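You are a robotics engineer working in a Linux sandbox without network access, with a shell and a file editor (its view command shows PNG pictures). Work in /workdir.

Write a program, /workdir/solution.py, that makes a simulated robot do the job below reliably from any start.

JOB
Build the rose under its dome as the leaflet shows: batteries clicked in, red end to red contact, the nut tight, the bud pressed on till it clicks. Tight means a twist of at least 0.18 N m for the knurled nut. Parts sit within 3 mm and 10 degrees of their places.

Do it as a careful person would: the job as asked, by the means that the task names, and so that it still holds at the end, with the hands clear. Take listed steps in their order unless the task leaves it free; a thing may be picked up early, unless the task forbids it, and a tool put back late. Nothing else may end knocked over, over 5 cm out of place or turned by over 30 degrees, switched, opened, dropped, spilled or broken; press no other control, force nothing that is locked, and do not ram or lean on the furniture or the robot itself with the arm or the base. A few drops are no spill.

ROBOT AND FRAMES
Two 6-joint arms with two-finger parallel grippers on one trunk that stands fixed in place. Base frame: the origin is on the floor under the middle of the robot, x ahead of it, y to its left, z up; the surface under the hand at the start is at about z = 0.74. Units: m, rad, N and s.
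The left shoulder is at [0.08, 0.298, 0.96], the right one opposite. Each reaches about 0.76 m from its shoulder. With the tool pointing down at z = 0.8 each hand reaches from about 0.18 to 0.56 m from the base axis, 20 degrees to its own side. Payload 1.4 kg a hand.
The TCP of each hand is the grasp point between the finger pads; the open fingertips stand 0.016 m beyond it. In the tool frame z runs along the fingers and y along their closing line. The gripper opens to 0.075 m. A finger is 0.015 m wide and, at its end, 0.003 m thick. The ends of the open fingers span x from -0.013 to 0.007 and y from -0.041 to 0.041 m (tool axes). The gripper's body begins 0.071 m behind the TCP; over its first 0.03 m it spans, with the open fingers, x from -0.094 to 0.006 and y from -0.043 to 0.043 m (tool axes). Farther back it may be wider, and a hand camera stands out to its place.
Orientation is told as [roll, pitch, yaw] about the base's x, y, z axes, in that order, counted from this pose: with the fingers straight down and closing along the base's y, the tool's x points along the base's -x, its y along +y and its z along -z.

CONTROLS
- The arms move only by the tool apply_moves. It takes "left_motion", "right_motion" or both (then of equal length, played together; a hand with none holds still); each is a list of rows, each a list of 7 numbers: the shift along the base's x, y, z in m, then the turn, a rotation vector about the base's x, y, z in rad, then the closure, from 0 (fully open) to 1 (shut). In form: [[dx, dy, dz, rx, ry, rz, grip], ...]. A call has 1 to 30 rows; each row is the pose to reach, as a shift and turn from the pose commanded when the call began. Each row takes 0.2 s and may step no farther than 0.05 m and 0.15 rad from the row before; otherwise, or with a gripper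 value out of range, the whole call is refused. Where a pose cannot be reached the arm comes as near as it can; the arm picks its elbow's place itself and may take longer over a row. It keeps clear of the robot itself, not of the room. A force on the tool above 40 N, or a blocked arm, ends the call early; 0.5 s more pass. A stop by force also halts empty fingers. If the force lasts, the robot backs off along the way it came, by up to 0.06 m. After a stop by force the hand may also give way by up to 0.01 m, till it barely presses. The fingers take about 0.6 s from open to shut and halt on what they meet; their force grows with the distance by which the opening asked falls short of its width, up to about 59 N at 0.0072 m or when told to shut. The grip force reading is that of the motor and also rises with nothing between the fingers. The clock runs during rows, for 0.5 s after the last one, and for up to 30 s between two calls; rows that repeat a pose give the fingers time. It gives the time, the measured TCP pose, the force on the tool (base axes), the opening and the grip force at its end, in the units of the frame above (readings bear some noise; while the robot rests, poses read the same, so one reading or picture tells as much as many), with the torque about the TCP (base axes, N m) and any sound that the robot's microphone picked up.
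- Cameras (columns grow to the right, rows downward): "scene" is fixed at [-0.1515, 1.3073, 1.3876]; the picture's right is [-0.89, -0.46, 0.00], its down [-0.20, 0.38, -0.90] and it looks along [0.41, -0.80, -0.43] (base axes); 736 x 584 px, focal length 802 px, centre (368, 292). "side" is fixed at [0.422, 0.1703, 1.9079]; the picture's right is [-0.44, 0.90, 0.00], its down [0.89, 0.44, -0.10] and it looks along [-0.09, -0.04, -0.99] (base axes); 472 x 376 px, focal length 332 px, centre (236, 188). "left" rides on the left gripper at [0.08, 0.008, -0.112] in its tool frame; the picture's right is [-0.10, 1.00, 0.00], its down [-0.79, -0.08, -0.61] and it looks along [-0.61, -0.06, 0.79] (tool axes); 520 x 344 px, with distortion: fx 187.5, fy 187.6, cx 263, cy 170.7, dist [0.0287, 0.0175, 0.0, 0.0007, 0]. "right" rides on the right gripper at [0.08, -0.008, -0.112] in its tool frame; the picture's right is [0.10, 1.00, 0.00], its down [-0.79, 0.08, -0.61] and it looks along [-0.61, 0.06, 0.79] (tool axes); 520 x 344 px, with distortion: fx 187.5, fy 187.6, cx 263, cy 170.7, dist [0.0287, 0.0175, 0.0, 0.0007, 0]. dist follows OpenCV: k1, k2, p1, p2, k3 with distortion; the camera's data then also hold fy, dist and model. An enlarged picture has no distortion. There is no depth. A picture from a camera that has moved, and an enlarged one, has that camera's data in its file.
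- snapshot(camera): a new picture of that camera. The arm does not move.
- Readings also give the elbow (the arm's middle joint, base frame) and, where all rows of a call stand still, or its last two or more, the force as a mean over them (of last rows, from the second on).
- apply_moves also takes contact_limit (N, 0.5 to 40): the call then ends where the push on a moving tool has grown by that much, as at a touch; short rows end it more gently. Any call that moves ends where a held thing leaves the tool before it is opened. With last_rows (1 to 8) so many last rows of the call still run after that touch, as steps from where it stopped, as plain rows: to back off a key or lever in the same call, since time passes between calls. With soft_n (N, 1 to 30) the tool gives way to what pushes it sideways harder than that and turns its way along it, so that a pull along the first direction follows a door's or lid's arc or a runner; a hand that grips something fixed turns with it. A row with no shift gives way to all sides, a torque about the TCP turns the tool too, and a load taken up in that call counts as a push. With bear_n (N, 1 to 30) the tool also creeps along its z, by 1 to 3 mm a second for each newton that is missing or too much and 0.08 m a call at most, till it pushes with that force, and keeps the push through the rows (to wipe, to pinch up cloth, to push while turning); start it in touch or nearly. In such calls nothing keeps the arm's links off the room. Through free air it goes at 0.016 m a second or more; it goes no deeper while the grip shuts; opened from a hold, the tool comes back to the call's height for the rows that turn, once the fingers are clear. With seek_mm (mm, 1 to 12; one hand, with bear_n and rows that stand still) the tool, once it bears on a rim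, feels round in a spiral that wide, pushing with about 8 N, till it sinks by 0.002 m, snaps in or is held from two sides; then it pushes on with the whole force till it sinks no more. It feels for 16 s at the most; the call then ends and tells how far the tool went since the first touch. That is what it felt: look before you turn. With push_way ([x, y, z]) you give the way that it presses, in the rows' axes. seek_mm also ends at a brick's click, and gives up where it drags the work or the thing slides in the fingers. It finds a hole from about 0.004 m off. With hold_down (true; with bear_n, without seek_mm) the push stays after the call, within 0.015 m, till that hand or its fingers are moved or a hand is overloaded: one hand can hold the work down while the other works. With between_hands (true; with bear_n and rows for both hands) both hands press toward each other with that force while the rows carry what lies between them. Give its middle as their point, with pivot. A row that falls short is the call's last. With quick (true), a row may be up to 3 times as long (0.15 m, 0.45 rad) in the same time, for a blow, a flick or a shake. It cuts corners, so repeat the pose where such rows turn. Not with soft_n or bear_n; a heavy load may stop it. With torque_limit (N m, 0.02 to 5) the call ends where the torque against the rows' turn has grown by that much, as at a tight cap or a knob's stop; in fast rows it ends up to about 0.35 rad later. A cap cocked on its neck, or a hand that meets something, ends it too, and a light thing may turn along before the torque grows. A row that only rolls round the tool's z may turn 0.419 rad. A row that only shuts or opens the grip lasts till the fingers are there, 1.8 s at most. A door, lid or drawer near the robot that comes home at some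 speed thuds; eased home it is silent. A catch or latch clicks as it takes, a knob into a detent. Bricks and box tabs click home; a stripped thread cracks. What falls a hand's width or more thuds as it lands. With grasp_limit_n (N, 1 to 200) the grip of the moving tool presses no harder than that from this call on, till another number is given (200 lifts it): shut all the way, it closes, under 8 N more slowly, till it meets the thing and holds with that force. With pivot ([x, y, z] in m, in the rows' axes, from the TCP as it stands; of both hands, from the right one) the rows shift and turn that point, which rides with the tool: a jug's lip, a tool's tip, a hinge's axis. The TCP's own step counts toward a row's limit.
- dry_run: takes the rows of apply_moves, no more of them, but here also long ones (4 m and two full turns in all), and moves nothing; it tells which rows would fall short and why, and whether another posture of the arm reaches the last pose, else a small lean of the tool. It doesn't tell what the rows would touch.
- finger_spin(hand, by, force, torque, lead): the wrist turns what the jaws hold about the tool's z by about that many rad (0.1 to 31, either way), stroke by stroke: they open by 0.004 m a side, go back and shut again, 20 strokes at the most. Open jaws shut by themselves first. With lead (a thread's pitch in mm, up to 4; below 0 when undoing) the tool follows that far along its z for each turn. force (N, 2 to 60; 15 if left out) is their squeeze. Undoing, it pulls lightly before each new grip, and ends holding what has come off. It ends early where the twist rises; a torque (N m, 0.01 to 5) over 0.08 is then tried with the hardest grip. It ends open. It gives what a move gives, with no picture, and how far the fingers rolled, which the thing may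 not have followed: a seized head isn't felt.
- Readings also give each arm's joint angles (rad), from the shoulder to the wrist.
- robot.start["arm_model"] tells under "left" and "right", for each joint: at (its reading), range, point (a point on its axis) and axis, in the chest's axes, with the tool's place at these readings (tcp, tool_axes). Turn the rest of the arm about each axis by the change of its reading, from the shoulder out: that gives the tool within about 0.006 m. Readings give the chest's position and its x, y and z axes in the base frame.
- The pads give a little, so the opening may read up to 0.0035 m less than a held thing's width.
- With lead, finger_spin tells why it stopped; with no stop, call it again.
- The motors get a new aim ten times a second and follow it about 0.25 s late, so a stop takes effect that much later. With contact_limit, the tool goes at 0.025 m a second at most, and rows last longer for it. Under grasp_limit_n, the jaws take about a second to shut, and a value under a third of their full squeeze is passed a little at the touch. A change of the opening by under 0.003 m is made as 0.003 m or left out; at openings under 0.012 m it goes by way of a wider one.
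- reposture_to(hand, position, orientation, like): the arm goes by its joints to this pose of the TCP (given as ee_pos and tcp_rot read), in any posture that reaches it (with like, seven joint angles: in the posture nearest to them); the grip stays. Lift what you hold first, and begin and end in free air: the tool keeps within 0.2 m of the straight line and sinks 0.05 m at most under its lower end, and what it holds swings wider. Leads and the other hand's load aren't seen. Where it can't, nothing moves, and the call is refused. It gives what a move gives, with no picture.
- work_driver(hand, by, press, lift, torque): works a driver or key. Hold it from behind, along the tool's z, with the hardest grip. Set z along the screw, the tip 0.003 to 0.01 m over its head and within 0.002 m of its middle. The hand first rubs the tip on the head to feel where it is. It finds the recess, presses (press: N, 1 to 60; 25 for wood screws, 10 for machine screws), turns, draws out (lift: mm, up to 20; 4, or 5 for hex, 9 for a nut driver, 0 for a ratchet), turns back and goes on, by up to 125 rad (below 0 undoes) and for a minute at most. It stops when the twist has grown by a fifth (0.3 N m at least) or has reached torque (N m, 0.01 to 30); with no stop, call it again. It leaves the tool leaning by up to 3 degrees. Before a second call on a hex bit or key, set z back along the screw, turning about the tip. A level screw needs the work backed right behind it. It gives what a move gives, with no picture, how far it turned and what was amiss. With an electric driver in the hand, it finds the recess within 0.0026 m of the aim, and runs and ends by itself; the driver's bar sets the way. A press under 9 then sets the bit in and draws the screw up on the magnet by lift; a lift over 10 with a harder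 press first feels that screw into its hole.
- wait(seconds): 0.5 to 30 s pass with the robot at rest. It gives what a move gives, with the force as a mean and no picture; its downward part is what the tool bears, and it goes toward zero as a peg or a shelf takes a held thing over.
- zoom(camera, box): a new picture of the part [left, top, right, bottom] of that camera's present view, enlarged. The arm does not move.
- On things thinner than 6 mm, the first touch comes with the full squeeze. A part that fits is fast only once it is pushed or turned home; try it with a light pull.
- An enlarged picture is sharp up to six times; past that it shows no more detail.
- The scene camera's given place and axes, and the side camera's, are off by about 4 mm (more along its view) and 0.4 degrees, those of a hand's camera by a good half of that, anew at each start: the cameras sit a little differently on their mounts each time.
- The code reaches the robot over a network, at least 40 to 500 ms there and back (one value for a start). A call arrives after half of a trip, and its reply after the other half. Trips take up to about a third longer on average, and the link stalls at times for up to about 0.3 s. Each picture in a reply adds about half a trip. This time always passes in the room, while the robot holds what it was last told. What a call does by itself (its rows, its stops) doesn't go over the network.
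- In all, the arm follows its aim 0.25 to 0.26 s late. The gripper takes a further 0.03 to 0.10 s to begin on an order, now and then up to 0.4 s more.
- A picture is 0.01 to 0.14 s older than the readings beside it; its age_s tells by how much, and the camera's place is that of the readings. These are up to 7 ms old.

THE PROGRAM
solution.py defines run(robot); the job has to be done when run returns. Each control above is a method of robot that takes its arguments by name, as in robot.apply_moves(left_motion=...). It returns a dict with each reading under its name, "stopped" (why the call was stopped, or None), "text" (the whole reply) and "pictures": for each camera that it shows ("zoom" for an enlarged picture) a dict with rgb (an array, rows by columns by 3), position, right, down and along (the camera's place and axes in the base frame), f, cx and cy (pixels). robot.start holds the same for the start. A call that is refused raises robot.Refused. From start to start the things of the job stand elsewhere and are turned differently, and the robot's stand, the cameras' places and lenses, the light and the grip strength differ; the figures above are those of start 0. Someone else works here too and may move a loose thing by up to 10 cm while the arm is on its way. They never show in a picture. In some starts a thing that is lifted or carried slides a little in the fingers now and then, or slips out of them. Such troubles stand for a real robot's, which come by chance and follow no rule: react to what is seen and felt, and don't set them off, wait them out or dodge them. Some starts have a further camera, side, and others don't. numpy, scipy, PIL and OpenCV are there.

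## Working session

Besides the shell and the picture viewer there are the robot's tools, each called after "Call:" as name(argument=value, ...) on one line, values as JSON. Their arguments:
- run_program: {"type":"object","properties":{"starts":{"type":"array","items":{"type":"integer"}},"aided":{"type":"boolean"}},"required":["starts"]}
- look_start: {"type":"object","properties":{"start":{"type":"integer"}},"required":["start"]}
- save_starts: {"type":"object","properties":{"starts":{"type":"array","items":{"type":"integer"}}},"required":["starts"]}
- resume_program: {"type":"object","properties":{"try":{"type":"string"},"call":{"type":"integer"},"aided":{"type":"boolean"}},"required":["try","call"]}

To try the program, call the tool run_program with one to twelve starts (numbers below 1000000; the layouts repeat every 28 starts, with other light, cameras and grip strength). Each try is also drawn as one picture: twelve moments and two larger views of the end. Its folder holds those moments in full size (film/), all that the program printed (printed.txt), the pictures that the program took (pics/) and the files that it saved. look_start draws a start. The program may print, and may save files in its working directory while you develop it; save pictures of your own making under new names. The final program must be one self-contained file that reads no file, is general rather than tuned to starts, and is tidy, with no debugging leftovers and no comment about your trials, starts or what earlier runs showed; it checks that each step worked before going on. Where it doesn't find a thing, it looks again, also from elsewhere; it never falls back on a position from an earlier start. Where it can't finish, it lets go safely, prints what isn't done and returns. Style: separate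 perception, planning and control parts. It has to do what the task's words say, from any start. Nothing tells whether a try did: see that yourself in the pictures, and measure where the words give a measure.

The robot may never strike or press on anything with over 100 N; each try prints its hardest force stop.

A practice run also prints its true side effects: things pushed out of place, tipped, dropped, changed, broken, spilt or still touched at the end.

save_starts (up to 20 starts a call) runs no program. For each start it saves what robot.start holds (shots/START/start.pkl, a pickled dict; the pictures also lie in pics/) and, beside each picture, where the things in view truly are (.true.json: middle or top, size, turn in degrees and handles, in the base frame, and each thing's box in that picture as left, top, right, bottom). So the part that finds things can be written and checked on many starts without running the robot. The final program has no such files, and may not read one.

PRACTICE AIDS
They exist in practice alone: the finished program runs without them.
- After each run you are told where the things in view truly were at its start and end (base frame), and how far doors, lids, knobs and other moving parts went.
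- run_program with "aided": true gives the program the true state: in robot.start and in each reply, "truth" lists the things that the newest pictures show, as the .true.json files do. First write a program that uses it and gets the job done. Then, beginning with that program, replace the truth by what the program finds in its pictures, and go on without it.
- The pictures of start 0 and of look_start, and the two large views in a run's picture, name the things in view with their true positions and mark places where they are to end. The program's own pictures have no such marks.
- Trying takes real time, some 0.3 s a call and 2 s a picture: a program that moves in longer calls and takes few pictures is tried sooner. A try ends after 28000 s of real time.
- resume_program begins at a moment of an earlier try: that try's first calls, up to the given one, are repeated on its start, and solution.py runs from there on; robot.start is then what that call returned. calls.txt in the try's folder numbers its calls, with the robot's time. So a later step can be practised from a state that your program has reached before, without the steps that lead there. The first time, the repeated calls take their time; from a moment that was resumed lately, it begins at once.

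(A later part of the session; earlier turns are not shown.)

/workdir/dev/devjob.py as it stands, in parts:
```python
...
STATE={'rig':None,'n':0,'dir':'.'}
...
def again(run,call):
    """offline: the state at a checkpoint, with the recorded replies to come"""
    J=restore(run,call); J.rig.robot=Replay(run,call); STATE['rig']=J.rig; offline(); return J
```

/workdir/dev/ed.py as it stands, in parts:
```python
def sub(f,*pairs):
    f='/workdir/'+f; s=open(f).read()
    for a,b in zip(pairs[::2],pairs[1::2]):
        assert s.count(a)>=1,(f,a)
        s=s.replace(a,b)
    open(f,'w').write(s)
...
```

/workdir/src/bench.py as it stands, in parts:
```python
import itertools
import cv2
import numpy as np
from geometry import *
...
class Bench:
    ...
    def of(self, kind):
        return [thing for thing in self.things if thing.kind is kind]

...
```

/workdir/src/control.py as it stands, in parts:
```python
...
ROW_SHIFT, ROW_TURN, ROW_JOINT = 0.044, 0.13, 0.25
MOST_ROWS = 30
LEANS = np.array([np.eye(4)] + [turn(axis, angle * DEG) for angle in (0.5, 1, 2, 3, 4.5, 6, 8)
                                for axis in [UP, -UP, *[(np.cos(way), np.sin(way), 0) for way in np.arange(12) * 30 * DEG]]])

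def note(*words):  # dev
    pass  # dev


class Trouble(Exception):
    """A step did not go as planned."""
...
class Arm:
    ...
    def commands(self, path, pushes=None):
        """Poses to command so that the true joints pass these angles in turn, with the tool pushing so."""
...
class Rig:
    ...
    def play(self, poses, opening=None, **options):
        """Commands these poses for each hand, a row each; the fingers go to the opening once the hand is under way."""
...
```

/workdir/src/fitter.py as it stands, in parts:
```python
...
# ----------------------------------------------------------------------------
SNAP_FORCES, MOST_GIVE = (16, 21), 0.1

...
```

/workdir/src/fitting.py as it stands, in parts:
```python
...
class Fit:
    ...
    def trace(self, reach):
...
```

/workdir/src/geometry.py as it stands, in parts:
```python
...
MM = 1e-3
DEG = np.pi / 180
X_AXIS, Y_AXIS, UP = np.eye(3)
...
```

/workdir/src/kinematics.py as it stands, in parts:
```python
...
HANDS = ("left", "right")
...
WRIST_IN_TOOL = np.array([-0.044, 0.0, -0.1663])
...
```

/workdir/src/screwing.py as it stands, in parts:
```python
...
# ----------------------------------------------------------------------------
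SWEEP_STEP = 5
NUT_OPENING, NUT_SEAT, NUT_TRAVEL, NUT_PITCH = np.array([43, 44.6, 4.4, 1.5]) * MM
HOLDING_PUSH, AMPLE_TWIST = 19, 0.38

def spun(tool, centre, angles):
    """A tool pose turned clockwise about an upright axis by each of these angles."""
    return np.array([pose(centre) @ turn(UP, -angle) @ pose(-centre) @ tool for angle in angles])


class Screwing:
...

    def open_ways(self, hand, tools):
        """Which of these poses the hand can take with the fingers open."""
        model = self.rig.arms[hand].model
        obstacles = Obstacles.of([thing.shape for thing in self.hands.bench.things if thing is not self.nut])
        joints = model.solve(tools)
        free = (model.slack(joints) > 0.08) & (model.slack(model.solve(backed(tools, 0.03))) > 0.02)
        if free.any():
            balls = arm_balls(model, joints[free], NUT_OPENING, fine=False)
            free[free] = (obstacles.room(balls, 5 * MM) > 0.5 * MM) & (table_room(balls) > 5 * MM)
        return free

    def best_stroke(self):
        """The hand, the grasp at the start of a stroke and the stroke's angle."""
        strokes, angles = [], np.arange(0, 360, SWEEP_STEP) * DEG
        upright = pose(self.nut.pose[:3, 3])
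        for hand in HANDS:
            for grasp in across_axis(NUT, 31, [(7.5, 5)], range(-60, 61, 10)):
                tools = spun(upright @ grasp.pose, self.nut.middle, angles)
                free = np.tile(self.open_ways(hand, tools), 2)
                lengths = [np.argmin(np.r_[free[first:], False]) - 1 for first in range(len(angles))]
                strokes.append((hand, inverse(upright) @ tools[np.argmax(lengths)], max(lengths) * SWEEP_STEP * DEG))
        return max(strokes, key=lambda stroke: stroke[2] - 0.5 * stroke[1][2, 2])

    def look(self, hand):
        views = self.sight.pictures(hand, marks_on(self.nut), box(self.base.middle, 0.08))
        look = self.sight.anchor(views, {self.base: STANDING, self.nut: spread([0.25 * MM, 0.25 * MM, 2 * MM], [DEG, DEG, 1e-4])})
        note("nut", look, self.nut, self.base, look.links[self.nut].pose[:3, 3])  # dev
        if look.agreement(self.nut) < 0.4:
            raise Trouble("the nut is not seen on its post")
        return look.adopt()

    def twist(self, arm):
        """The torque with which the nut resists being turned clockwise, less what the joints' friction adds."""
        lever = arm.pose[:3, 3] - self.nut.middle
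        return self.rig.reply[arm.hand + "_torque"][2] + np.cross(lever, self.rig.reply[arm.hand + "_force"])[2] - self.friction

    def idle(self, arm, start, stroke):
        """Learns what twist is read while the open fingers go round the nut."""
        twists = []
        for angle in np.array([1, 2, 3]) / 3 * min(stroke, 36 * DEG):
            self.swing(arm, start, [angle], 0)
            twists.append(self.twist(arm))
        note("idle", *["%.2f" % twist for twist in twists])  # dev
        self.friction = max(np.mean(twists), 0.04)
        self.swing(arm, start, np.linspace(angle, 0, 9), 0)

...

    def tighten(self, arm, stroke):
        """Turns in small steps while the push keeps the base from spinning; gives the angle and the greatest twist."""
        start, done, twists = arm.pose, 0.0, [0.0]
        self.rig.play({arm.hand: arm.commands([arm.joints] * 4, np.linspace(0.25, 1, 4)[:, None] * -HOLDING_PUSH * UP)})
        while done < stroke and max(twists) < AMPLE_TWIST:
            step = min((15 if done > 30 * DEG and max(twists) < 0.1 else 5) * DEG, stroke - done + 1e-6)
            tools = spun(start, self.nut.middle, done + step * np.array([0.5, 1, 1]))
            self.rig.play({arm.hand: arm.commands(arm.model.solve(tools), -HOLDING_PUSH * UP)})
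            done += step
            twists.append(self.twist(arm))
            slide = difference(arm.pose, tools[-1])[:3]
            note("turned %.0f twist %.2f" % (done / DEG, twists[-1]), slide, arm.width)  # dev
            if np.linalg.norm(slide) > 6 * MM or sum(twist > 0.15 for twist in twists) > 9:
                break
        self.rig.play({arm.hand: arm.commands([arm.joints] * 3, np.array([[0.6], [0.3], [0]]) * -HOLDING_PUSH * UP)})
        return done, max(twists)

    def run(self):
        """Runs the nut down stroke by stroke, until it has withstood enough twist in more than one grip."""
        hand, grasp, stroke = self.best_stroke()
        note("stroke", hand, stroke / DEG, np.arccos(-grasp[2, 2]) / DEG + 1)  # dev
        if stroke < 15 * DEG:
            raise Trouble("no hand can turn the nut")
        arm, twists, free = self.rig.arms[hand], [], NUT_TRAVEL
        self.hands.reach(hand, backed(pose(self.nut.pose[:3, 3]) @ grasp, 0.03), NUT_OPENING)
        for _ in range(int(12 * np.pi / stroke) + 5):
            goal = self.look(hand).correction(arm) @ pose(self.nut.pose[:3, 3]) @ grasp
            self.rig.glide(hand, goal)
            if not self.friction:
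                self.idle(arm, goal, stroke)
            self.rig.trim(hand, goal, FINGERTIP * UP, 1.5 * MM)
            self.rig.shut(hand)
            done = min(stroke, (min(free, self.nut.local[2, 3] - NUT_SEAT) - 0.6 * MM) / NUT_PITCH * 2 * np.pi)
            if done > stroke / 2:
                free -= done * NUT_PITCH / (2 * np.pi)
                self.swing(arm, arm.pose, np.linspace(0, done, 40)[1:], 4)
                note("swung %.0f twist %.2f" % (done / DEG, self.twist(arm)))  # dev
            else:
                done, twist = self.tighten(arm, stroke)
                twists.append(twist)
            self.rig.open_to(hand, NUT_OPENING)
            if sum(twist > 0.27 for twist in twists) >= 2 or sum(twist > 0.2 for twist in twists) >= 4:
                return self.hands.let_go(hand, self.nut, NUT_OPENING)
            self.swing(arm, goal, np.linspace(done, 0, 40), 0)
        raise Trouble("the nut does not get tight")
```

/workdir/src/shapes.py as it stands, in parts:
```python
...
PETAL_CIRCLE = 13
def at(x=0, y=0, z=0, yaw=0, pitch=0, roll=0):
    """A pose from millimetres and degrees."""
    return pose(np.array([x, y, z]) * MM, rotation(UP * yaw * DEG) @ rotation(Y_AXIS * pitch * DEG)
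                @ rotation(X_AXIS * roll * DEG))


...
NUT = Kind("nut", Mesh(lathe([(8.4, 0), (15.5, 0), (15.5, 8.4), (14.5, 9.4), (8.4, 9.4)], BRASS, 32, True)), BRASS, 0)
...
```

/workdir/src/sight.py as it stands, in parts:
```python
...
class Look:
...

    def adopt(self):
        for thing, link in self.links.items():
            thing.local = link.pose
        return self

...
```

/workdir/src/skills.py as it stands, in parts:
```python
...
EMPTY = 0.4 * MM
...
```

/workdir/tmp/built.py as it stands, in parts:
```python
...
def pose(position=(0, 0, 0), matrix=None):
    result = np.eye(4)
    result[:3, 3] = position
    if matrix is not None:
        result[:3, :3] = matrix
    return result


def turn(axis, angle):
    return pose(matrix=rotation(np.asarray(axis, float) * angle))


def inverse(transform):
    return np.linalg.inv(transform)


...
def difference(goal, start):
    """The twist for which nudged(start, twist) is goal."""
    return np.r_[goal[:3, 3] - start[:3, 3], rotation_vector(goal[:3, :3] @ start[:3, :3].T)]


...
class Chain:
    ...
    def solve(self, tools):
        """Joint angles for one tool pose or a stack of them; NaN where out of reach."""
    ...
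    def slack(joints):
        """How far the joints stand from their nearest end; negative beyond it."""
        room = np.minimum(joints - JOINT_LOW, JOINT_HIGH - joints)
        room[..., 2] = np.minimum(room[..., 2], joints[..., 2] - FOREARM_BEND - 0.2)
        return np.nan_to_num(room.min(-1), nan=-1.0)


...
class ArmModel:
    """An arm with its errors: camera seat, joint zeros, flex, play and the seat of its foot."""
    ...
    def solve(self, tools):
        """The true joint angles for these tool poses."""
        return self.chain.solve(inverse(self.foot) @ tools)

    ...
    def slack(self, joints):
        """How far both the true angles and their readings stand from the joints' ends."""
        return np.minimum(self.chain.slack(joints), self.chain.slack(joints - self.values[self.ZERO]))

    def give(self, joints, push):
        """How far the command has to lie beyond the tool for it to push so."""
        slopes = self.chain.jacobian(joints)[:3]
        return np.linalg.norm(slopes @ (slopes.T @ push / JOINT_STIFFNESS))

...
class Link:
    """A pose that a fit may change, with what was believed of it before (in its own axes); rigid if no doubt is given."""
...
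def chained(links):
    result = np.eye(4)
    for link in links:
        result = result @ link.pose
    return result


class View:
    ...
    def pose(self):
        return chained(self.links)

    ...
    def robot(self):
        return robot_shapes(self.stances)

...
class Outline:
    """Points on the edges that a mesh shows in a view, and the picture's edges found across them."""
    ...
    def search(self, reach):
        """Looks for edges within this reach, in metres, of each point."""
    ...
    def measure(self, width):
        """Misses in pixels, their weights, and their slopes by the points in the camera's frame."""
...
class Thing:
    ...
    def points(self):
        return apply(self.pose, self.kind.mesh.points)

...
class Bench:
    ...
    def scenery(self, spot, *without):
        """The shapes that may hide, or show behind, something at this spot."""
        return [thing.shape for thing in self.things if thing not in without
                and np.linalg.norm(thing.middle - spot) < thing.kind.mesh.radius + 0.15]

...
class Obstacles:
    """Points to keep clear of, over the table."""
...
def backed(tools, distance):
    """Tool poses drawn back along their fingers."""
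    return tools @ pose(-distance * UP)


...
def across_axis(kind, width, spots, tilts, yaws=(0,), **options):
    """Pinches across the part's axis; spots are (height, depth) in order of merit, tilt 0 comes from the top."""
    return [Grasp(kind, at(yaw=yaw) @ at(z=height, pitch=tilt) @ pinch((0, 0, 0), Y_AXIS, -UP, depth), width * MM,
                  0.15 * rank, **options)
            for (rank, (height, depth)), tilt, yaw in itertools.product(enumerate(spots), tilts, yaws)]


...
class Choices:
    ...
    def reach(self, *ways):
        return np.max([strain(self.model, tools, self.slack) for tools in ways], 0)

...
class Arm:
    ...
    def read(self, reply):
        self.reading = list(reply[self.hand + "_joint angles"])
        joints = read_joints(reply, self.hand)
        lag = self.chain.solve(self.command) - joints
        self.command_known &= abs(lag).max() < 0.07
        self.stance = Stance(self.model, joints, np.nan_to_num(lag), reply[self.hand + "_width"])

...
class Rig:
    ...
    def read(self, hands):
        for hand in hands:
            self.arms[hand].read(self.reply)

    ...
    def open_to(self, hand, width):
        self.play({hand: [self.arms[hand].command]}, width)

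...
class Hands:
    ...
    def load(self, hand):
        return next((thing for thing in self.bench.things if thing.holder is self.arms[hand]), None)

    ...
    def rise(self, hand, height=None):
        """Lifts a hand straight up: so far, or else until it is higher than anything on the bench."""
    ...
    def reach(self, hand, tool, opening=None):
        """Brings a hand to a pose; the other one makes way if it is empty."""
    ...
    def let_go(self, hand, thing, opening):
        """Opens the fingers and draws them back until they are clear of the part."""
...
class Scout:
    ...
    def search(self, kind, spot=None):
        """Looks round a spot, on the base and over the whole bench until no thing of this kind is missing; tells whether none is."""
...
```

```bash
cd /workdir; cat src/fitting.py; sed -n 1,104p src/meshes.py | grep -n "def \|class "; sed -n 30,100p src/kinematics.py
```

```text
import cv2
import numpy as np
from geometry import *
from meshes import *
from colours import *
from views import *

# ----------------------------------------------------------------------------
# Fitting the poses of meshes to the edges in pictures.
# ----------------------------------------------------------------------------
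# A silhouette may show about this much wider or narrower all round than the mesh is.
SWELLING = 0.15 * MM


def first_hits(placed, rays):
    """Inverse depth and colour of what these rays meet; placed holds (mesh, pose in the camera's frame)."""
    low, high = rays[:, :2].min(0), rays[:, :2].max(0)
    corners, colours = [np.zeros((0, 3, 3))], [np.zeros(0, int)]
    for mesh, transform in placed:
        points = apply(transform, mesh.points)
        flat = points[:, :2] / np.maximum(points[:, 2:], 1e-4)
        beyond = np.packbits(np.hstack([flat < low, flat > high, points[:, 2:] < 0.01]), axis=1)[:, 0]
        shown = np.bitwise_and.reduce(beyond[mesh.faces], 1) == 0
        shown &= (mesh.normals @ inverse(transform)[:3, 3] > mesh.offsets + 1e-7) & (mesh.areas > 2e-8)
        corners.append(points[mesh.faces[shown]])
        colours.append(mesh.colours[shown])
    corners, colours = np.concatenate(corners), np.concatenate(colours)
    if not len(corners):
        return np.zeros(len(rays)), np.full(len(rays), UNKNOWN)
    sides = np.cross(corners[:, [1, 2, 0]], corners[:, [2, 0, 1]])
    sides /= (sides[:, 0] * corners[:, 0]).sum(1)[:, None, None]
    rays = rays.astype(np.float32)
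    within = np.minimum.reduce([rays @ sides[:, i].T.astype(np.float32) for i in range(3)]) >= 0
    nearness = (rays @ sides.sum(1).T.astype(np.float32)) * within
    best = nearness.argmax(1)
    nearest = nearness[np.arange(len(rays)), best]
    return nearest, np.where(nearest > 0, colours[best], UNKNOWN)


class Outline:
    """Points on the edges that a mesh shows in a view, and the picture's edges found across them."""

    STEPS = np.arange(-15, 16)

    def __init__(self, view, mesh, links, others=(), most=260):
        self.view, self.mesh, self.links = view, mesh, links
        placed = self.placement()
        edges, faces, silhouette = mesh.outline(inverse(placed)[:3, 3])
        ends = apply(placed, mesh.points)[edges]
        flat = view.pixels(ends)
        lengths = np.linalg.norm(flat[:, 1] - flat[:, 0], axis=1) * (ends[..., 2].min(1) > 0.02)
        lengths = np.minimum(lengths, view.size[0]) * (flat.max(1) > 0).all(1) * (flat.min(1) < view.size).all(1)
        total = np.cumsum(np.r_[0, lengths])
        marks = np.arange(0.5, total[-1], max(3, total[-1] / (2 * most)))
        which = np.searchsorted(total, marks) - 1
        share = ((marks - total[which]) / lengths[which])[:, None]
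        way = unit(flat[which, 1] - flat[which, 0])
        normals = np.stack([-way[:, 1], way[:, 0]], 1)
        local = ends[which, 0] * (1 - share) + ends[which, 1] * share
        pixels = view.pixels(local)
        kept = np.flatnonzero(view.inside(pixels, 3))
        beyond = np.zeros(0, int)
        if len(kept):
            rays = local[kept] / local[kept, 2:]
            rays[:, :2] += normals[kept] * 0.1 / view.focal
            back = inverse(view.pose)
            nearness, beyond = first_hits([(mesh, placed)] + [(other, back @ at) for other, at in others], rays)
            seen = nearness * (local[kept, 2] - 0.5 * MM) < 1
            kept, beyond = kept[seen], beyond[seen]
        which = which[kept]
        self.edges, self.share = edges[which], share[kept]
        self.points, self.pixels, self.normals = apply(inverse(placed), local[kept]), pixels[kept], normals[kept]
        self.colours, self.beyond, self.silhouette = mesh.colours[faces[which]], beyond, silhouette[which]
        self.scale = view.focal / np.median(local[kept, 2]) if len(kept) else 1.0
        self.matched = np.zeros(len(kept))

    def placement(self):
        return inverse(self.view.pose) @ chained(self.links)

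    def search(self, reach):
        """Looks for edges within this reach, in metres, of each point."""
        self.step = max(1.0, reach * self.scale / 11)
        spots = self.pixels[:, None] + self.normals[:, None] * (self.STEPS * self.step)[:, None]
        colours = self.view.sample(spots, self.step)
        slope = np.zeros(colours.shape[:2], np.float32)
        slope[:, 1:-1] = np.linalg.norm(colours[:, 2:] - colours[:, :-2], axis=2)
        before, here, after = slope[:, 2:-4], slope[:, 3:-3], slope[:, 4:-2]
        peak = (here > before) & (here >= after) & self.view.inside(spots[:, 3:-3], 1)
        self.offsets = (self.STEPS[3:-3] + peak * (after - before) / (4 * here - 2 * before - 2 * after + 1e-6)) * self.step
        shares = self.view.palette(colours)
        own = shares[np.arange(len(shares)), :, self.colours]
        inner, outer = np.maximum(own[:, :-6], own[:, 1:-5]), np.minimum(own[:, 6:], own[:, 5:-1])
        alike = (self.beyond == self.colours)[:, None]
        fitting = np.where(alike, 0.5 * inner * outer + 0.05, (0.1 + 0.9 * inner) * (1 - 0.85 * outer))
        fitting[self.colours == GLASS] = 0.5
        self.strengths = peak * here ** 2 / (here ** 2 + 14 ** 2) * fitting

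    def measure(self, width):
        """Misses in pixels, their weights, and their slopes by the points in the camera's frame."""
        local = apply(self.placement(), self.points)
        moved = ((self.view.pixels(local) - self.pixels) * self.normals).sum(1)
        width = max(width * self.scale, 0.8 * self.step)
        gaps = self.offsets - moved[:, None]
        chances = self.strengths * np.exp(-0.5 * (gaps / width) ** 2)
        total = chances.sum(1)
        self.matched = total / (total + 0.08)
        noise = max(0.5 * width, 0.6, 0.15 * MM * self.scale) * max(1.0, np.sqrt(self.matched.sum() / 25))
        slopes = np.column_stack([self.normals, -(self.normals * local[:, :2]).sum(1) / local[:, 2]])
        return ((chances * gaps).sum(1) / (total + 1e-9), self.matched / noise ** 2,
                slopes * self.view.focal / local[:, 2:])

    def rows(self, width):
        """Misses, weights, and their slopes by the twist of each link that bears on them."""
        misses, weights, slopes = self.measure(width)
        slopes = slopes @ self.placement()[:3, :3]
        by_body = np.hstack([slopes, np.cross(self.points, slopes)])
        back, columns = inverse(chained(self.links)), {}
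        for sign, links in ((1, self.links), (-1, self.view.links)):
            for index, link in enumerate(links):
                if link.covariance is not None:
                    columns[link] = columns.get(link, 0) + sign * by_body @ adjoint(back @ chained(links[:index + 1]))
        return misses, weights, columns


class Fit:
    """Moves the links of bodies and cameras until the bodies' outlines lie on the pictures' edges."""

    def __init__(self, sightings, scenery=lambda view: ()):
        self.sightings, self.scenery = sightings, scenery
        self.links = list({link: None for view, _, links in sightings for link in (*view.links, *links)
                           if link.covariance is not None})
        self.blocks = {link: slice(6 * index, 6 * index + 6) for index, link in enumerate(self.links)}
        self.outlines = []

    def trace(self, reach):
        self.outlines = []
        for view, mesh, links in self.sightings:
            others = [(other, chained(chain)) for seen_in, other, chain in self.sightings
                      if seen_in is view and (other is not mesh or chain is not links)]
            outline = Outline(view, mesh, links, others + list(self.scenery(view)))
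            if len(outline.points) >= 4:
                outline.search(reach)
                self.outlines.append(outline)

    def normal_equations(self, width):
        size = 6 * len(self.links)
        information, pull = np.zeros((size, size)), np.zeros(size)
        for link, block in self.blocks.items():
            information[block, block] = np.linalg.inv(link.covariance + 1e-12 * np.eye(6))
            pull[block] = -information[block, block] @ difference(inverse(link.expected) @ link.pose, np.eye(4))
        for outline in self.outlines:
            misses, weights, columns = outline.rows(width)
            slopes = np.hstack(list(columns.values()))
            where = np.r_[tuple(self.blocks[link] for link in columns)]
            swelling = weights * outline.silhouette
            shared = slopes.T @ swelling / (swelling.sum() + (SWELLING * outline.scale) ** -2)
            information[np.ix_(where, where)] += (slopes.T * weights) @ slopes - np.outer(shared, slopes.T @ swelling)
            pull[where] += slopes.T @ (weights * misses) - shared * (swelling @ misses)
        return information, pull

    def solve(self, reaches):
        """Searches within each of these reaches in turn."""
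        for reach in reaches:
            self.trace(reach)
            for width in np.array([0.6, 0.45, 0.33, 0.25]) * reach:
                information, pull = self.normal_equations(width)
                step = np.linalg.solve(information, pull)
                for link, block in self.blocks.items():
                    link.pose = link.pose @ nudged(np.eye(4), step[block])
        self.covariance = np.linalg.inv(information)
        for link, block in self.blocks.items():
            link.posterior = self.covariance[block, block]
        return self

    def agreement(self, link):
        """Share of the silhouette points of a link's body that lie on an edge, and their number."""
        matched = np.concatenate([[]] + [outline.matched[outline.beyond != outline.colours]
                                         for outline in self.outlines if outline.links[-1] is link])
        return (matched.mean() if len(matched) else 0.0), len(matched)
12:class Solid:
15:    def __init__(self, rings, colour, closed=False):
27:    def at(self, transform):
32:def lathe(profile, colour, around=32, closed=False, square=()):
43:def capped(rings, colour):
49:def block(low, high, colour):
54:def sheet(grid, thickness, colour):
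62:class Mesh:
65:    def __init__(self, *solids):
87:    def outline(self, eye):
96:    def scatter(self, gap):
        self.twists = np.zeros((6, 4, 4))
        self.twists[:, :3, :3] = [skew(axis) for axis in self.axes]
        self.twists[:, :3, 3] = np.cross(self.points, self.axes)

    def carried(self, joints):
        """How each link has moved from the home posture, for one posture or a stack of them."""
        angles = (np.asarray(joints) - JOINT_HOME)[..., None, None]
        moves = np.eye(4) + np.sin(angles) * self.twists + (1 - np.cos(angles)) * (self.twists @ self.twists)
        for i in range(1, 6):
            moves[..., i, :, :] = moves[..., i - 1, :, :] @ moves[..., i, :, :]
        return moves

    def links(self, joints):
        """Joint points, joint axes and the tool pose."""
        moves = self.carried(joints)
        points = (moves[:, :3, :3] @ self.points[..., None])[..., 0] + moves[:, :3, 3]
        return points, (moves[:, :3, :3] @ self.axes[..., None])[..., 0], moves[5] @ self.tool

    def forward(self, joints):
        return self.carried(joints)[..., 5, :, :] @ self.tool

    def jacobian(self, joints, point=None):
        points, axes, tool = self.links(joints)
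        point = tool[:3, 3] if point is None else point
        return np.vstack([np.cross(axes, point - points).T, axes.T])

    def solve(self, tools):
        """Joint angles for one tool pose or a stack of them; NaN where out of reach."""
        tools = np.asarray(tools)
        x, z = tools[..., :3, 0], tools[..., :3, 2]
        wrist = tools[..., :3, 3] + tools[..., :3, :3] @ WRIST_IN_TOOL - self.foot
        heading = np.arctan2(wrist[..., 1], wrist[..., 0])
        zero = np.zeros_like(heading)
        ahead = np.stack([np.cos(heading), np.sin(heading), zero], -1)
        across = np.stack([-np.sin(heading), np.cos(heading), zero], -1)
        pitch = np.arctan2(-z[..., 2], (z * ahead).sum(-1))
        pitch = wrap(pitch - np.pi / 2) + np.pi / 2
        swing = np.arcsin(np.clip((z * across).sum(-1), -1, 1))
        top = np.sin(pitch)[..., None] * ahead + np.cos(pitch)[..., None] * UP
        roll = np.arctan2((np.cross(top, -x) * -z).sum(-1), (top * -x).sum(-1))
        out = np.hypot(wrist[..., 0], wrist[..., 1]) - 0.02 - WRIST_LINK * np.cos(pitch)
        high = wrist[..., 2] + WRIST_LINK * np.sin(pitch)
        with np.errstate(invalid="ignore"):
            elbow = np.arccos((out ** 2 + high ** 2 - UPPER_ARM ** 2 - FOREARM ** 2) / (2 * UPPER_ARM * FOREARM))
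        lean = np.arctan2(out, high) - np.arctan2(FOREARM * np.sin(elbow), UPPER_ARM + FOREARM * np.cos(elbow))
        elbow = elbow + FOREARM_BEND
        return np.stack([-self.side * heading, lean, elbow, pitch + np.pi / 2 - lean - elbow,
                         np.pi / 2 + self.side * swing, self.side * roll], -1)

    @staticmethod
    def slack(joints):
        """How far the joints stand from their nearest end; negative beyond it."""
        room = np.minimum(joints - JOINT_LOW, JOINT_HIGH - joints)
        room[..., 2] = np.minimum(room[..., 2], joints[..., 2] - FOREARM_BEND - 0.2)
        return np.nan_to_num(room.min(-1), nan=-1.0)


CHAINS = {hand: Chain(hand) for hand in HANDS}


def read_tool(reply, hand):
    matrix = Rotation.from_euler("xyz", reply[hand + "_tcp_rot"]).as_matrix() @ TOOL_DOWN
    return pose(reply[hand + "_ee_pos"], matrix)


def read_joints(reply, hand):
    """The joint readings, steadied by the tool's reading."""
    joints = np.delete(np.array(reply[hand + "_joint angles"], float), 2)
    slopes = CHAINS[hand].jacobian(joints)
    miss = difference(read_tool(reply, hand), CHAINS[hand].forward(joints))
    return joints + slopes.T @ np.linalg.solve(slopes @ slopes.T + spread(0.45, 1.45), miss)
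```

```bash
cd /workdir; cat > dev/t.py <<'E'
from devjob import *
import screwing,time
SP=np.arange(20,-75,-5)
def spin(look,base):
    link=look.links[base]; placed=link.pose; out=[]
    for a in SP:
        link.pose=placed@at(yaw=a); hole=[];label=[]
        for view,mesh,links in look.fit.sightings:
            if links[-1] is link:
                others=[(o,chained(c)) for v,o,c in look.fit.sightings if v is view and o is not mesh]
                o=Outline(view,mesh,links,others+list(look.fit.scenery(view)),2000); o.search(0.8*MM); o.measure(0.25*MM)
                r=np.linalg.norm(o.points[:,:2],axis=1)
                hole+=list(o.matched[(r<5*MM)&(o.points[:,2]>53*MM)]); label+=list(o.matched[(r>70*MM)&(o.colours==BRASS)&(o.points[:,2]>8.5*MM)&(o.points[:,2]<23*MM)])
        out.append((np.mean(hole or [0]),len(hole),np.mean(label or [0]),len(label)))
    link.pose=placed
    out=np.array(out)
    print(STATE['rig'].robot.n,'hole ',' '.join('%2.0f'%(x*99) for x in out[:,0]),out[0,1]); print('    label',' '.join('%2.0f'%(x*99) for x in out[:,2]),out[0,3])
old=screwing.Screwing.look
def look(self,hand):
    l=old(self,hand); t=time.time(); spin(l,self.base); return l
screwing.Screwing.look=look
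print('         ',' '.join('%2d'%abs(a) for a in SP))
for run,call,end in (('034_start61',185,270),('034_start41',198,306),('034_start59',209,262)):
    J=again(run,call); J.rig.robot.log=J.rig.robot.log[:end]
    try: J.run()
    except End as e: print(e)
E
cd dev; OMP_NUM_THREADS=1 timeout 550 python3 t.py
```

```text
          20 15 10  5  0  5 10 15 20 25 30 35 40 45 50 55 60 65 70
210 hole  50 60 66 73 74 72 64 51 41 36 34 31 31 30 27 33 40 42 52 36.0
    label 12 15 19 25 44 45 37 48 49 57 56 52 45 68 50  0  0  0  0 50.0
223 hole  33 32 33 42 39 46 64 71 71 71 58 54 43 40 35 37 30 26 31 40.0
    label  4  6 20 27 22 32 27 27 44 37 49 44 42 59 45  0  0  0  0 50.0
233 hole  32 28 29 34 36 36 34 42 56 65 68 68 61 51 38 31 36 36 33 49.0
    label  3  3  3 18 12 31 26 30 32 31 27 34 38 60 51  0  0  0  0 51.0
242 hole  32 33 33 34 36 34 35 48 53 60 67 68 63 57 52 48 34 33 33 52.0
    label  3  4  3  3 23 15 18 12 14 13 18 15 30 28 42  0  0  0  0 49.0
249 hole  41 39 39 40 38 41 42 40 52 57 68 75 75 67 55 48 41 36 37 52.0
    label  3  3  4  3 14 17 17 17 19 18 18 14 28 34 38  0  0  0  0 50.0
265 hole  35 41 36 33 36 36 41 46 56 62 70 76 75 67 58 47 39 41 41 52.0
    label  3  3  4  3 18 16 15 18 19 18 18 14 29 35  0  0  0  0  0 49.0
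end of record
224 hole  33 41 56 59 60 55 48 41 31 32 33 25 16 25 18 23 23 35 32 23.0
    label 21 24 27 34 47 35 42 46 45 37 50  0  0  0  0  0  0  0  0 50.0
237 hole  37 39 44 50 49 44 35 28 24 18 15 17 25 23 17 24 27 24 39 23.0
    label 21 23 29 33 35 42 44 49 50 45 58  0  0  0  0  0  0  0  0 50.0
247 hole  30 37 45 50 48 46 40 38 33 28 27 28 28 30 31 24 29 29 31 30.0
    label 24 24 26 28 35 39 42 46 47 39 44  0  0  0  0  0  0  0  0 50.0
257 hole  36 33 40 47 47 43 37 37 31 22 28 20 19 26 19 27 32 27 35 33.0
    label 22 24 28 30 33 44 48 46 46 52 53  0  0  0  0  0  0  0  0 50.0
269 hole  27 35 34 40 40 38 32 28 25 22 18 19 16 19 19 20 24 22 29 35.0
    label 26 23 24 25 32 48 45 43 45 62 50  0  0  0  0  0  0  0  0 49.0
296 hole  27 33 35 40 40 39 30 28 28 27 20 17 25 21 21 26 24 24 29 34.0
    label 23 22 22 23 32 43 43 42 42 61 48  0  0  0  0  0  0  0  0 49.0
end of record
234 hole  53 53 69 74 74 74 72 62 48 54 40 39 45 40 48 49 52 52 52 19.0
    label 36 36 20 21 69 18 31 20 28 17 13 11  7  8  9  8 13 16 17 49.0
245 hole  49 62 69 74 76 75 70 59 51 46 38 37 46 27 48 37 38 47 48 18.0
    label 28 40 20 14 60 28 31 16 30 17 18 13  7  7  9  9 18 18 18 53.0
252 hole  52 59 64 72 76 76 68 66 54 51 47 48 34 30 31 31 47 44 57 17.0
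    label 31 43 24 14 61 26 31 20 32 21 13 16 11  8 11  9 17 20 19 53.0
259 hole  56 65 72 77 76 76 71 65 52 47 38 32 29 29 48 43 36 47 49 18.0
    label 29 42 19 16 60 24 33 17 29 18 19 14  7  8 10 11 19 17 17 55.0
end of record
```

```bash
cd /workdir; cat > dev/t.py <<'E'
from devjob import *
import json
from screwing import *
print(WRIST_IN_TOOL)
models={h:ArmModel(h) for h in HANDS}
for s in (0,3,5,7,9,23):
    d=json.load(open(f'/workdir/shots/{s}/pics/000_scene.true.json'))
    b=[t for t in d['things'] if t['name']=='dome base'][0]; c=np.array([*b['centre'][:2],0.74+0.0455])
    up=pose(c); mid=c+4.7*MM*UP; angles=np.arange(0,360,5)*DEG
    out=[]
    for tilt in (-40,-30,-25,-20,-10,0,10,20,25,30,40):
        best=(0,0,0,'')
        for h in HANDS:
            m=models[h]
            for g in across_axis(NUT,31,[(7.5,5)],[tilt]):
                tools=spun(up@g.pose,mid,angles); j=m.solve(tools)
                free=(m.slack(j)>0.08)&(m.slack(m.solve(backed(tools,.03)))>0.02); free=np.tile(free,2)
                L=[np.argmin(np.r_[free[f:],False])-1 for f in range(72)]; f=np.argmax(L)
                if L[f]*5>best[0]:
                    js=np.tile(j,(2,1))[f:f+L[f]+1]; best=(L[f]*5,np.linalg.norm(np.diff(js[:,:5],axis=0),axis=1).mean()/(5*DEG),max(m.give(q,19*UP) for q in js),h[0])
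        out.append('%d:%s%3d %.2f %3.0f'%(tilt,best[3] or '-',best[0],best[1],best[2]*1e3))
    print('%2d'%s,c[:2],' | '.join(out))
E
cd dev; OMP_NUM_THREADS=1 python3 t.py
```

```text
[-0.044   0.     -0.1663]
 0 [0.435 0.11 ] -40:l190 1.22 124 | -30:l205 0.86 102 | -25:l205 0.67  90 | -20:l215 0.50  79 | -10:l225 0.18  62 | 0:l235 0.25  71 | 10:l240 0.61  81 | 20:l 70 1.17  89 | 25:l 60 1.38  92 | 30:l 50 1.57  94 | 40:l 45 2.03  95
 3 [ 0.598 -0.074] -40:r115 1.30 162 | -30:r 95 1.01 137 | -25:r 55 0.67 124 | -20:-  0 0.00   0 | -10:-  0 0.00   0 | 0:-  0 0.00   0 | 10:-  0 0.00   0 | 20:-  0 0.00   0 | 25:-  0 0.00   0 | 30:-  0 0.00   0 | 40:-  0 0.00   0
 5 [ 0.361 -0.223] -40:r180 1.15 106 | -30:r200 0.78  85 | -25:r205 0.61  74 | -20:r210 0.45  62 | -10:r225 0.18  43 | 0:r235 0.20  52 | 10:r245 0.45  63 | 20:r255 0.70  71 | 25:r260 0.83  74 | 30:r110 1.03  78 | 40:r 80 1.47  80
 7 [0.526 0.089] -40:l170 1.41 143 | -30:l175 1.03 120 | -25:l180 0.84 109 | -20:l190 0.66  97 | -10:l220 0.18  81 | 0:l 35 0.72  90 | 10:l 30 1.28 101 | 20:l 25 1.70 110 | 25:l 25 1.99 113 | 30:l 25 2.29 116 | 40:l 20 2.68 119
 9 [ 0.546 -0.33 ] -40:r180 1.35 138 | -30:r195 0.99 115 | -25:r205 0.80 103 | -20:r215 0.59  92 | -10:r225 0.18  76 | 0:r 75 0.54  84 | 10:r 45 1.11  94 | 20:r 40 1.62 104 | 25:r 35 1.81 107 | 30:r 35 2.03 111 | 40:r 30 2.61 113
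23 [0.467 0.007] -40:l175 1.39 141 | -30:l185 1.02 118 | -25:l190 0.82 106 | -20:l200 0.63  95 | -10:r225 0.18  81 | 0:l 45 0.64  87 | 10:l 35 1.18  98 | 20:l 30 1.71 106 | 25:l 30 1.96 110 | 30:l 25 2.16 112 | 40:l 30 2.73 119
```

```bash
cd /workdir; cat > dev/t.py <<'E'
from ed import *
sub('src/screwing.py',
'''    def open_ways(self, hand, tools):
        """Which of these poses the hand can take with the fingers open."""
        model = self.rig.arms[hand].model
        obstacles = Obstacles.of([thing.shape for thing in self.hands.bench.things if thing is not self.nut])
        joints = model.solve(tools)
''','''    def open_ways(self, model, tools):
        """Which of these poses an arm can take with the fingers open."""
        obstacles = Obstacles.of([thing.shape for thing in self.hands.bench.things if thing is not self.nut])
        joints = model.solve(tools)
''',
'''        """The hand, the grasp at the start of a stroke and the stroke's angle."""
        strokes, angles = [], np.arange(0, 360, SWEEP_STEP) * DEG
        upright = pose(self.nut.pose[:3, 3])
        for hand in HANDS:
            for grasp in across_axis(NUT, 31, [(7.5, 5)], range(-60, 61, 10)):
                tools = spun(upright @ grasp.pose, self.nut.middle, angles)
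                free = np.tile(self.open_ways(hand, tools), 2)
                lengths = [np.argmin(np.r_[free[first:], False]) - 1 for first in range(len(angles))]
                strokes.append((hand, inverse(upright) @ tools[np.argmax(lengths)], max(lengths) * SWEEP_STEP * DEG))
        return max(strokes, key=lambda stroke: stroke[2] - 0.5 * stroke[1][2, 2])
''','''        """The arm, its grasp at the start of a stroke and the stroke's angle.

        The less the joints other than the wrist's roll have to sway, the less the base is dragged about.
        """
        strokes, angles = [], np.arange(0, 2 * np.pi, SWEEP_STEP)
        upright = pose(self.nut.pose[:3, 3])
        for arm, grasp in itertools.product(self.rig.arms.values(), across_axis(NUT, 31, [(7.5, 5)], range(-55, 20, 5))):
            tools = spun(upright @ grasp.pose, self.nut.middle, angles)
            free = np.tile(self.open_ways(arm.model, tools), 2)
            lengths = [np.argmin(np.r_[free[first:], False]) - 1 for first in range(len(angles))]
            tools = np.roll(tools, -np.argmax(lengths), 0)[:max(lengths) + 1]
            if len(tools) > 3:
                sway = np.linalg.norm(np.diff(arm.model.solve(tools)[:, :5], axis=0), axis=1).mean() / SWEEP_STEP
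                stroke = max(lengths) * SWEEP_STEP
                strokes.append((min(stroke, np.pi) - 2 * sway, arm, inverse(upright) @ tools[0], stroke))
        if not strokes:
            raise Trouble("no hand can turn the nut")
        return max(strokes, key=lambda entry: entry[0])[1:]
''',
'SWEEP_STEP = 5\n','SWEEP_STEP = 5 * DEG\n',
'import numpy as np\n','import itertools\nimport numpy as np\n',
'''            raise Trouble("the nut is not seen on its post")
        return look.adopt()
''','''            raise Trouble("the nut is not seen on its post")
        spin = look.adopt().spin(self.base)
        note("spin %.0f" % (spin / DEG))  # dev
        if abs(spin) > 8 * DEG:
            self.base.pose = self.base.pose @ turn(UP, spin)
        return look
''',
'''        start, done, twists = arm.pose, 0.0, [0.0]
        self.rig.play({arm.hand: arm.commands([arm.joints] * 4, np.linspace(0.25, 1, 4)[:, None] * -HOLDING_PUSH * UP)})
        while done < stroke and max(twists) < AMPLE_TWIST:
            step = min((15 if done > 30 * DEG and max(twists) < 0.1 else 5) * DEG, stroke - done + 1e-6)
            tools = spun(start, self.nut.middle, done + step * np.array([0.5, 1, 1]))
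            self.rig.play({arm.hand: arm.commands(arm.model.solve(tools), -HOLDING_PUSH * UP)})
''','''        start, done, twists = arm.pose, 0.0, np.zeros(1)
        self.rig.play({arm.hand: arm.commands([arm.joints] * 4, np.linspace(0.25, 1, 4)[:, None] * self.push(arm))})
        while done < stroke and max(twists) < AMPLE_TWIST and sum(twists > 0.15) + sum(twists > FIRM_TWIST) < 7:
            step = min((15 if done > 30 * DEG and max(twists) < 0.1 else 5) * DEG, stroke - done + 1e-6)
            tools = spun(start, self.nut.middle, done + step * np.array([0.5, 1, 1]))
            self.rig.play({arm.hand: arm.commands(arm.model.solve(tools), self.push(arm))})
''',
'''            twists.append(self.twist(arm))
            slide = difference(arm.pose, tools[-1])[:3]
''','''            twists = np.r_[twists, self.twist(arm)]
            slide = difference(arm.pose, tools[-1])[:3]
''',
'''            if np.linalg.norm(slide) > 6 * MM or sum(twist > 0.15 for twist in twists) > 9:
                break
        self.rig.play({arm.hand: arm.commands([arm.joints] * 3, np.array([[0.6], [0.3], [0]]) * -HOLDING_PUSH * UP)})
''','''            if np.linalg.norm(slide[:2]) > 7 * MM:
                break
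        self.rig.play({arm.hand: arm.commands([arm.joints] * 3, np.array([[0.6], [0.3], [0]]) * self.push(arm))})
''',
'''    def tighten(self, arm, stroke):
''','''    @staticmethod
    def push(arm):
        return -min(HOLDING_PUSH, MOST_GIVE / arm.model.give(arm.joints, UP)) * UP

    def tighten(self, arm, stroke):
''',
'HOLDING_PUSH, AMPLE_TWIST = 19, 0.38','HOLDING_PUSH, FIRM_TWIST, AMPLE_TWIST = 19, 0.27, 0.38',
'''        hand, grasp, stroke = self.best_stroke()
        note("stroke", hand, stroke / DEG, np.arccos(-grasp[2, 2]) / DEG + 1)  # dev
        if stroke < 15 * DEG:
            raise Trouble("no hand can turn the nut")
        arm, twists, free = self.rig.arms[hand], [], NUT_TRAVEL
''','''        arm, grasp, stroke = self.best_stroke()
        hand, twists, free = arm.hand, [], NUT_TRAVEL
        note("stroke", hand, stroke / DEG, np.arccos(-grasp[2, 2]) / DEG + 1)  # dev
''',
'range(int(12 * np.pi / stroke) + 5)','range(int(12 * np.pi / stroke) + 8)',
'''            if sum(twist > 0.27 for twist in twists) >= 2 or sum(twist > 0.2 for twist in twists) >= 4:
                return self.hands.let_go(hand, self.nut, NUT_OPENING)
''','''            if sum(twist > FIRM_TWIST for twist in twists) >= 2 or sum(twist > 0.2 for twist in twists) >= 4:
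                self.hands.let_go(hand, self.nut, NUT_OPENING)
                return self.look(hand)
''')
sub('src/fitter.py','SNAP_FORCES, MOST_GIVE = (16, 21), 0.1','SNAP_FORCES = (16, 21)')
sub('src/control.py','MOST_ROWS = 30\n','MOST_ROWS = 30\nMOST_GIVE = 0.1\n')
sub('src/sight.py','''    def adopt(self):
''','''    def spin(self, base):
        """The angle by which the square hole in the base's post shows turned from where it was fitted; 0 if unclear."""
        link, phases = self.links[base], []
        for angle in np.arange(0, 90, 7.5) * DEG:
            outlines = [Outline(outline.view, POST_HOLE, [Link(link.pose @ turn(UP, angle))], outline.others)
                        for outline in self.fit.outlines if outline.links[-1] is link and outline.view.camera in HANDS]
            phases.append(np.exp(4j * angle) * np.mean([share for outline in outlines for share in outline.matches()] or [0]))
        return np.angle(np.mean(phases)) / 4 * (abs(np.mean(phases)) > 0.03)

    def adopt(self):
''')
E
sed -n 1,104p src/meshes.py; cat src/bench.py | sed -n 1,75p
```

```text
from functools import lru_cache
import numpy as np
from geometry import *

# ----------------------------------------------------------------------------
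# Triangle meshes. The builders take millimetres.
# ----------------------------------------------------------------------------
RED, GREEN, PINK, BRASS, DARK, BROWN, WOOD, WHITE, GLASS, TABLE = range(10)
UNKNOWN = -1


class Solid:
    """A skin over a stack of rings, with one colour or one for each band."""

    def __init__(self, rings, colour, closed=False):
        rings = np.asarray(rings, float) * MM
        count, around = rings.shape[:2]
        index = np.arange(count * around).reshape(count, around)
        lower, upper = (index, np.roll(index, -1, 0)) if closed else (index[:-1], index[1:])
        quads = np.stack([lower, np.roll(lower, -1, 1), np.roll(upper, -1, 1), upper], -1).reshape(-1, 4)
        self.points = rings.reshape(-1, 3)
        self.faces = quads[:, [0, 1, 2, 0, 2, 3]].reshape(-1, 3)
        self.colours = np.repeat(np.broadcast_to(colour, len(lower)), 2 * around)
        if np.linalg.det((self.points - self.points.mean(0))[self.faces]).sum() < 0:
            self.faces = self.faces[:, ::-1]

    def at(self, transform):
        self.points = apply(transform, self.points)
        return self


def lathe(profile, colour, around=32, closed=False, square=()):
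    """A turned solid from (radius, height) pairs; the rings listed in square are squares of that half width."""
    angles = np.arange(around) * 2 * np.pi / around
    circle = np.stack([np.cos(angles), np.sin(angles)], 1)
    rings = []
    for index, (radius, height) in enumerate(profile):
        scale = 1 / abs(circle).max(1, keepdims=True) if index in square else 1 + (np.pi / around) ** 2 / 3
        rings.append(np.column_stack([circle * scale * max(radius, 1e-3), np.full(around, height)]))
    return Solid(rings, colour, closed)


def capped(rings, colour):
    rings = np.asarray(rings, float)
    ends = [ring.mean(0) + (ring - ring.mean(0)) * 1e-3 for ring in rings[[0, -1]]]
    return Solid([ends[0], *rings, ends[1]], colour)


def block(low, high, colour):
    outline = [(low[0], low[1]), (high[0], low[1]), (high[0], high[1]), (low[0], high[1])]
    return capped([[(x, y, z) for x, y in outline] for z in (low[2], high[2])], colour)


def sheet(grid, thickness, colour):
    """A thin wall about a grid of points."""
    half = unit(np.cross(np.gradient(grid, axis=0), np.gradient(grid, axis=1))) * thickness / 2
    share = np.r_[1e-3, np.ones(len(grid)), 1e-3][:, None, None]
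    rows = np.r_[0, np.arange(len(grid)), -1]
    return Solid(np.hstack([grid[rows] + half[rows] * share, (grid[rows] - half[rows] * share)[:, ::-1]]), colour)


class Mesh:
    """Solids joined into one body, with the edges that can show in a picture."""

    def __init__(self, *solids):
        starts = np.cumsum([0] + [len(solid.points) for solid in solids])
        self.points = np.vstack([solid.points for solid in solids])
        self.faces = np.vstack([solid.faces + start for solid, start in zip(solids, starts)])
        self.colours = np.concatenate([solid.colours for solid in solids])
        corners = self.points[self.faces]
        normals = np.cross(corners[:, 1] - corners[:, 0], corners[:, 2] - corners[:, 0])
        self.areas = np.linalg.norm(normals, axis=1) / 2
        self.normals = normals / np.maximum(2 * self.areas, 1e-30)[:, None]
        self.offsets = (self.normals * corners[:, 0]).sum(1)
        self.middle = (self.points.min(0) + self.points.max(0)) / 2
        self.radius = np.linalg.norm(self.points - self.middle, axis=1).max()
        pairs = np.stack([self.faces, np.roll(self.faces, -1, 1)], -1).reshape(-1, 2)
        keys = pairs.min(1) * len(self.points) + pairs.max(1)
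        order = np.argsort(keys, kind="stable")
        twins = np.flatnonzero(np.diff(keys[order]) == 0)
        self.edges, self.sides = pairs[order[twins]], np.stack([order[twins], order[twins + 1]], 1) // 3
        first, second = self.normals[self.sides.T]
        along = unit(self.points[self.edges[:, 1]] - self.points[self.edges[:, 0]])
        self.convex = (np.cross(first, second) * along).sum(1) > 0
        self.marked = ((first * second).sum(1) < 0.77) | (np.ptp(self.colours[self.sides], axis=1) > 0)

    def outline(self, eye):
        """Edges seen from the eye, each with a seen face on its left; those faces; which edges are silhouettes."""
        left, right = (self.normals @ eye > self.offsets)[self.sides.T]
        chosen = np.flatnonzero(((left != right) & self.convex) | (left & right & self.marked))
        flip = ~left[chosen]
        return (np.where(flip[:, None], self.edges[chosen, ::-1], self.edges[chosen]),
                self.sides[chosen, flip.astype(int)], (left != right)[chosen])

    @lru_cache(256)
    def scatter(self, gap):
        """Points about this far apart on the surface, and the faces that they lie on."""
        count = int(self.areas.sum() / gap ** 2 * 6) + 50
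        faces = np.searchsorted(np.cumsum(self.areas), (np.arange(count) + 0.5) / count * self.areas.sum())
        u, v = np.sqrt(np.arange(count) * 0.7548777 % 1), np.arange(count) * 0.5698403 % 1
        points = (self.points[self.faces[faces]] * np.stack([1 - u, u * (1 - v), u * v], 1)[..., None]).sum(1)
        points, faces = np.vstack([self.points[self.faces[:, 0]], points]), np.r_[np.arange(len(self.faces)), faces]
        kept = np.unique(np.floor(points / gap).astype(int), axis=0, return_index=True)[1]
        return points[kept], faces[kept]
import itertools
import cv2
import numpy as np
from geometry import *
from shapes import *
from fitting import *
from spotting import *

# ----------------------------------------------------------------------------
# What lies where on the bench.
# ----------------------------------------------------------------------------
BENCH_LOW, BENCH_HIGH = (0.14, -0.76), (0.88, 0.92)
ROUND, SLIGHT, ANY = [0], np.arange(-45, 46, 3) * DEG, np.arange(0, 180, 5) * DEG
# kind, its colours, the height at which they are looked for, the yaws to try
FLAT_THINGS = [(BASE, [BROWN, DARK, BRASS], 22, ROUND), (COVER, [GREEN], 4, ROUND), (TRAY, [RED], 12, ANY),
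               (NEAR_BOARD, [WOOD], 12, SLIGHT), (FAR_BOARD, [WOOD], 12, SLIGHT), (CRADLE, [WOOD], 12, ANY)]
SMALL_PARTS = {RED: [BATTERY, PETAL, LARGE_RING, SMALL_RING], GREEN: [LEAF, CALYX], PINK: [BUD], BRASS: [NUT]}
PART_HEIGHTS, BASE_LEVELS = [4, 12, 22, 34], [12, 32, 115]
UPRIGHT = [kind for kind, *_ in FLAT_THINGS] + [DOME]
SURE = 0.66


class Thing:
    """Something on the bench, in a hand or on another thing; agreement is how well pictures bore its outline out.

    A part that is built in has a place: where it belongs in the base's frame, and may have been heard to click.
    The failures are the tool poses at which picking it up has not worked; the stages are the poses in which it was set down.
    """

    place, clicked, failures, stages = np.eye(4), False, (), ()

    def __init__(self, kind, transform, agreement=1.0):
        self.kind, self.holder, self.local, self.agreement = kind, None, transform, agreement

    @property
    def pose(self):
        return self.local if self.holder is None else self.holder.pose @ self.local

    @pose.setter
    def pose(self, transform):
        self.local = transform if self.holder is None else inverse(self.holder.pose) @ transform

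    def put_on(self, holder, transform):
        self.holder = holder
        self.pose = transform

    @property
    def shape(self):
        return self.kind.mesh, self.pose

    @property
    def points(self):
        return apply(self.pose, self.kind.mesh.points)

    @property
    def middle(self):
        return apply(self.pose, self.kind.mesh.middle)

    @property
    def top(self):
        points = self.points
        return points[points[:, 2] > points[:, 2].max() - 2 * MM].mean(0) * (1, 1, 0) + points[:, 2].max() * UP


def upright_link(transform):
    return Link(transform, spread([10 * MM, 10 * MM, 0.2 * MM], [1e-3, 1e-3, 10 * DEG]))


class Bench:
    """The table top and the things found on it."""

    def __init__(self):
        self.things, self.corners = [], None

    def of(self, kind):
```

```bash
cd /workdir; python3 - <<'E'
s=open('dev/t.py').read()
a=s.index("        link, phases = self.links[base], []"); b=s.index("        return np.angle(np.mean(phases))")
s=s[:a]+'''        link, placed, phases = self.links[base], self.links[base].pose, []
        for angle in np.arange(0, 90, 7.5) * DEG:
            link.pose, shares = placed @ turn(UP, angle), []
            for outline in self.fit.traced([sighting for sighting in self.fit.sightings if sighting[2][-1] is link], 0.8 * MM, 2000):
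                outline.measure(0.25 * MM)
                shares += list(outline.matched[np.linalg.norm(outline.points - POST_TOP * MM * UP, axis=1) < 5 * MM])
            phases.append(np.exp(4j * angle) * np.mean(shares or [0]))
        link.pose = placed
'''+s[b:]
s+='''
sub('src/fitting.py',"""    def trace(self, reach):
        self.outlines = []
        for view, mesh, links in self.sightings:
""","""    def traced(self, sightings, reach, most=260):
        \\"\\"\\"The outlines that show of these sightings, with the edges found within this reach.\\"\\"\\"
        for view, mesh, links in sightings:
""","""others + list(self.scenery(view)))
""","""others + list(self.scenery(view)), most)
""","""                self.outlines.append(outline)
""","""                yield outline
""","            self.trace(reach)\\n","            self.outlines = list(self.traced(self.sightings, reach))\\n")
sub('src/shapes.py','PETAL_CIRCLE = 13\\n','POST_TOP, PETAL_CIRCLE = 54, 13\\n','(7, 54), (3.25, 54)','(7, POST_TOP), (3.25, POST_TOP)')
sub('src/job.py',"""            thing = self.hands.load(hand)
            if thing:
                self.hands.rise(hand, 0.04)
""","""            thing, arm = self.hands.load(hand), self.rig.arms[hand]
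            gripping = arm.closure == 1 and arm.width > EMPTY
            if gripping and not thing:
                self.rig.open_to(hand, arm.width + 12 * MM)
            if gripping or thing:
                self.hands.rise(hand, 0.04)
""")
'''
open('dev/t.py','w').write(s)
E
cd dev; python3 t.py; grep -n "\.trace(" ../src/*.py *.py; grep -n "Outline(" ../src/*.py; cat ed.py
```

```text
d_survey.py:36:def cost(I,K): return (W*np.sqrt(np.trace(np.linalg.inv(I+.02*np.eye(3)),axis1=-1,axis2=-2))).sum(-1)/W.sum(), np.sqrt(np.einsum('...ij,ji',np.linalg.inv(K+np.diag(A.DOUBT**-2)),Wk))*1e3
d_survey.py:41:print(a[k],b[k]); I=CI[S].sum(0); print(np.sqrt(np.trace(np.linalg.inv(I+.02*np.eye(3)),axis1=-1,axis2=-2)).reshape(gx.shape)[16::2].round(1))
mfit.py:41:            m=s.build(s.params); s.mesh=m; s.sightings=[(v,m,l) for v,l in s.raw]; s.trace(reach)
t.py:130:""","            self.trace(reach)\n","            self.outlines = list(self.traced(self.sightings, reach))\n")
../src/fitting.py:140:            outline = Outline(view, mesh, links, others + list(self.scenery(view)), most)
def sub(f,*pairs):
    f='/workdir/'+f; s=open(f).read()
    for a,b in zip(pairs[::2],pairs[1::2]):
        assert s.count(a)>=1,(f,a)
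        s=s.replace(a,b)
    open(f,'w').write(s)
def cut(f,a,b,new=''):
    """replace from a up to (not including) b"""
    f='/workdir/'+f; s=open(f).read(); i=s.index(a); j=s.index(b,i+1) if b else len(s); open(f,'w').write(s[:i]+new+s[j:])
```

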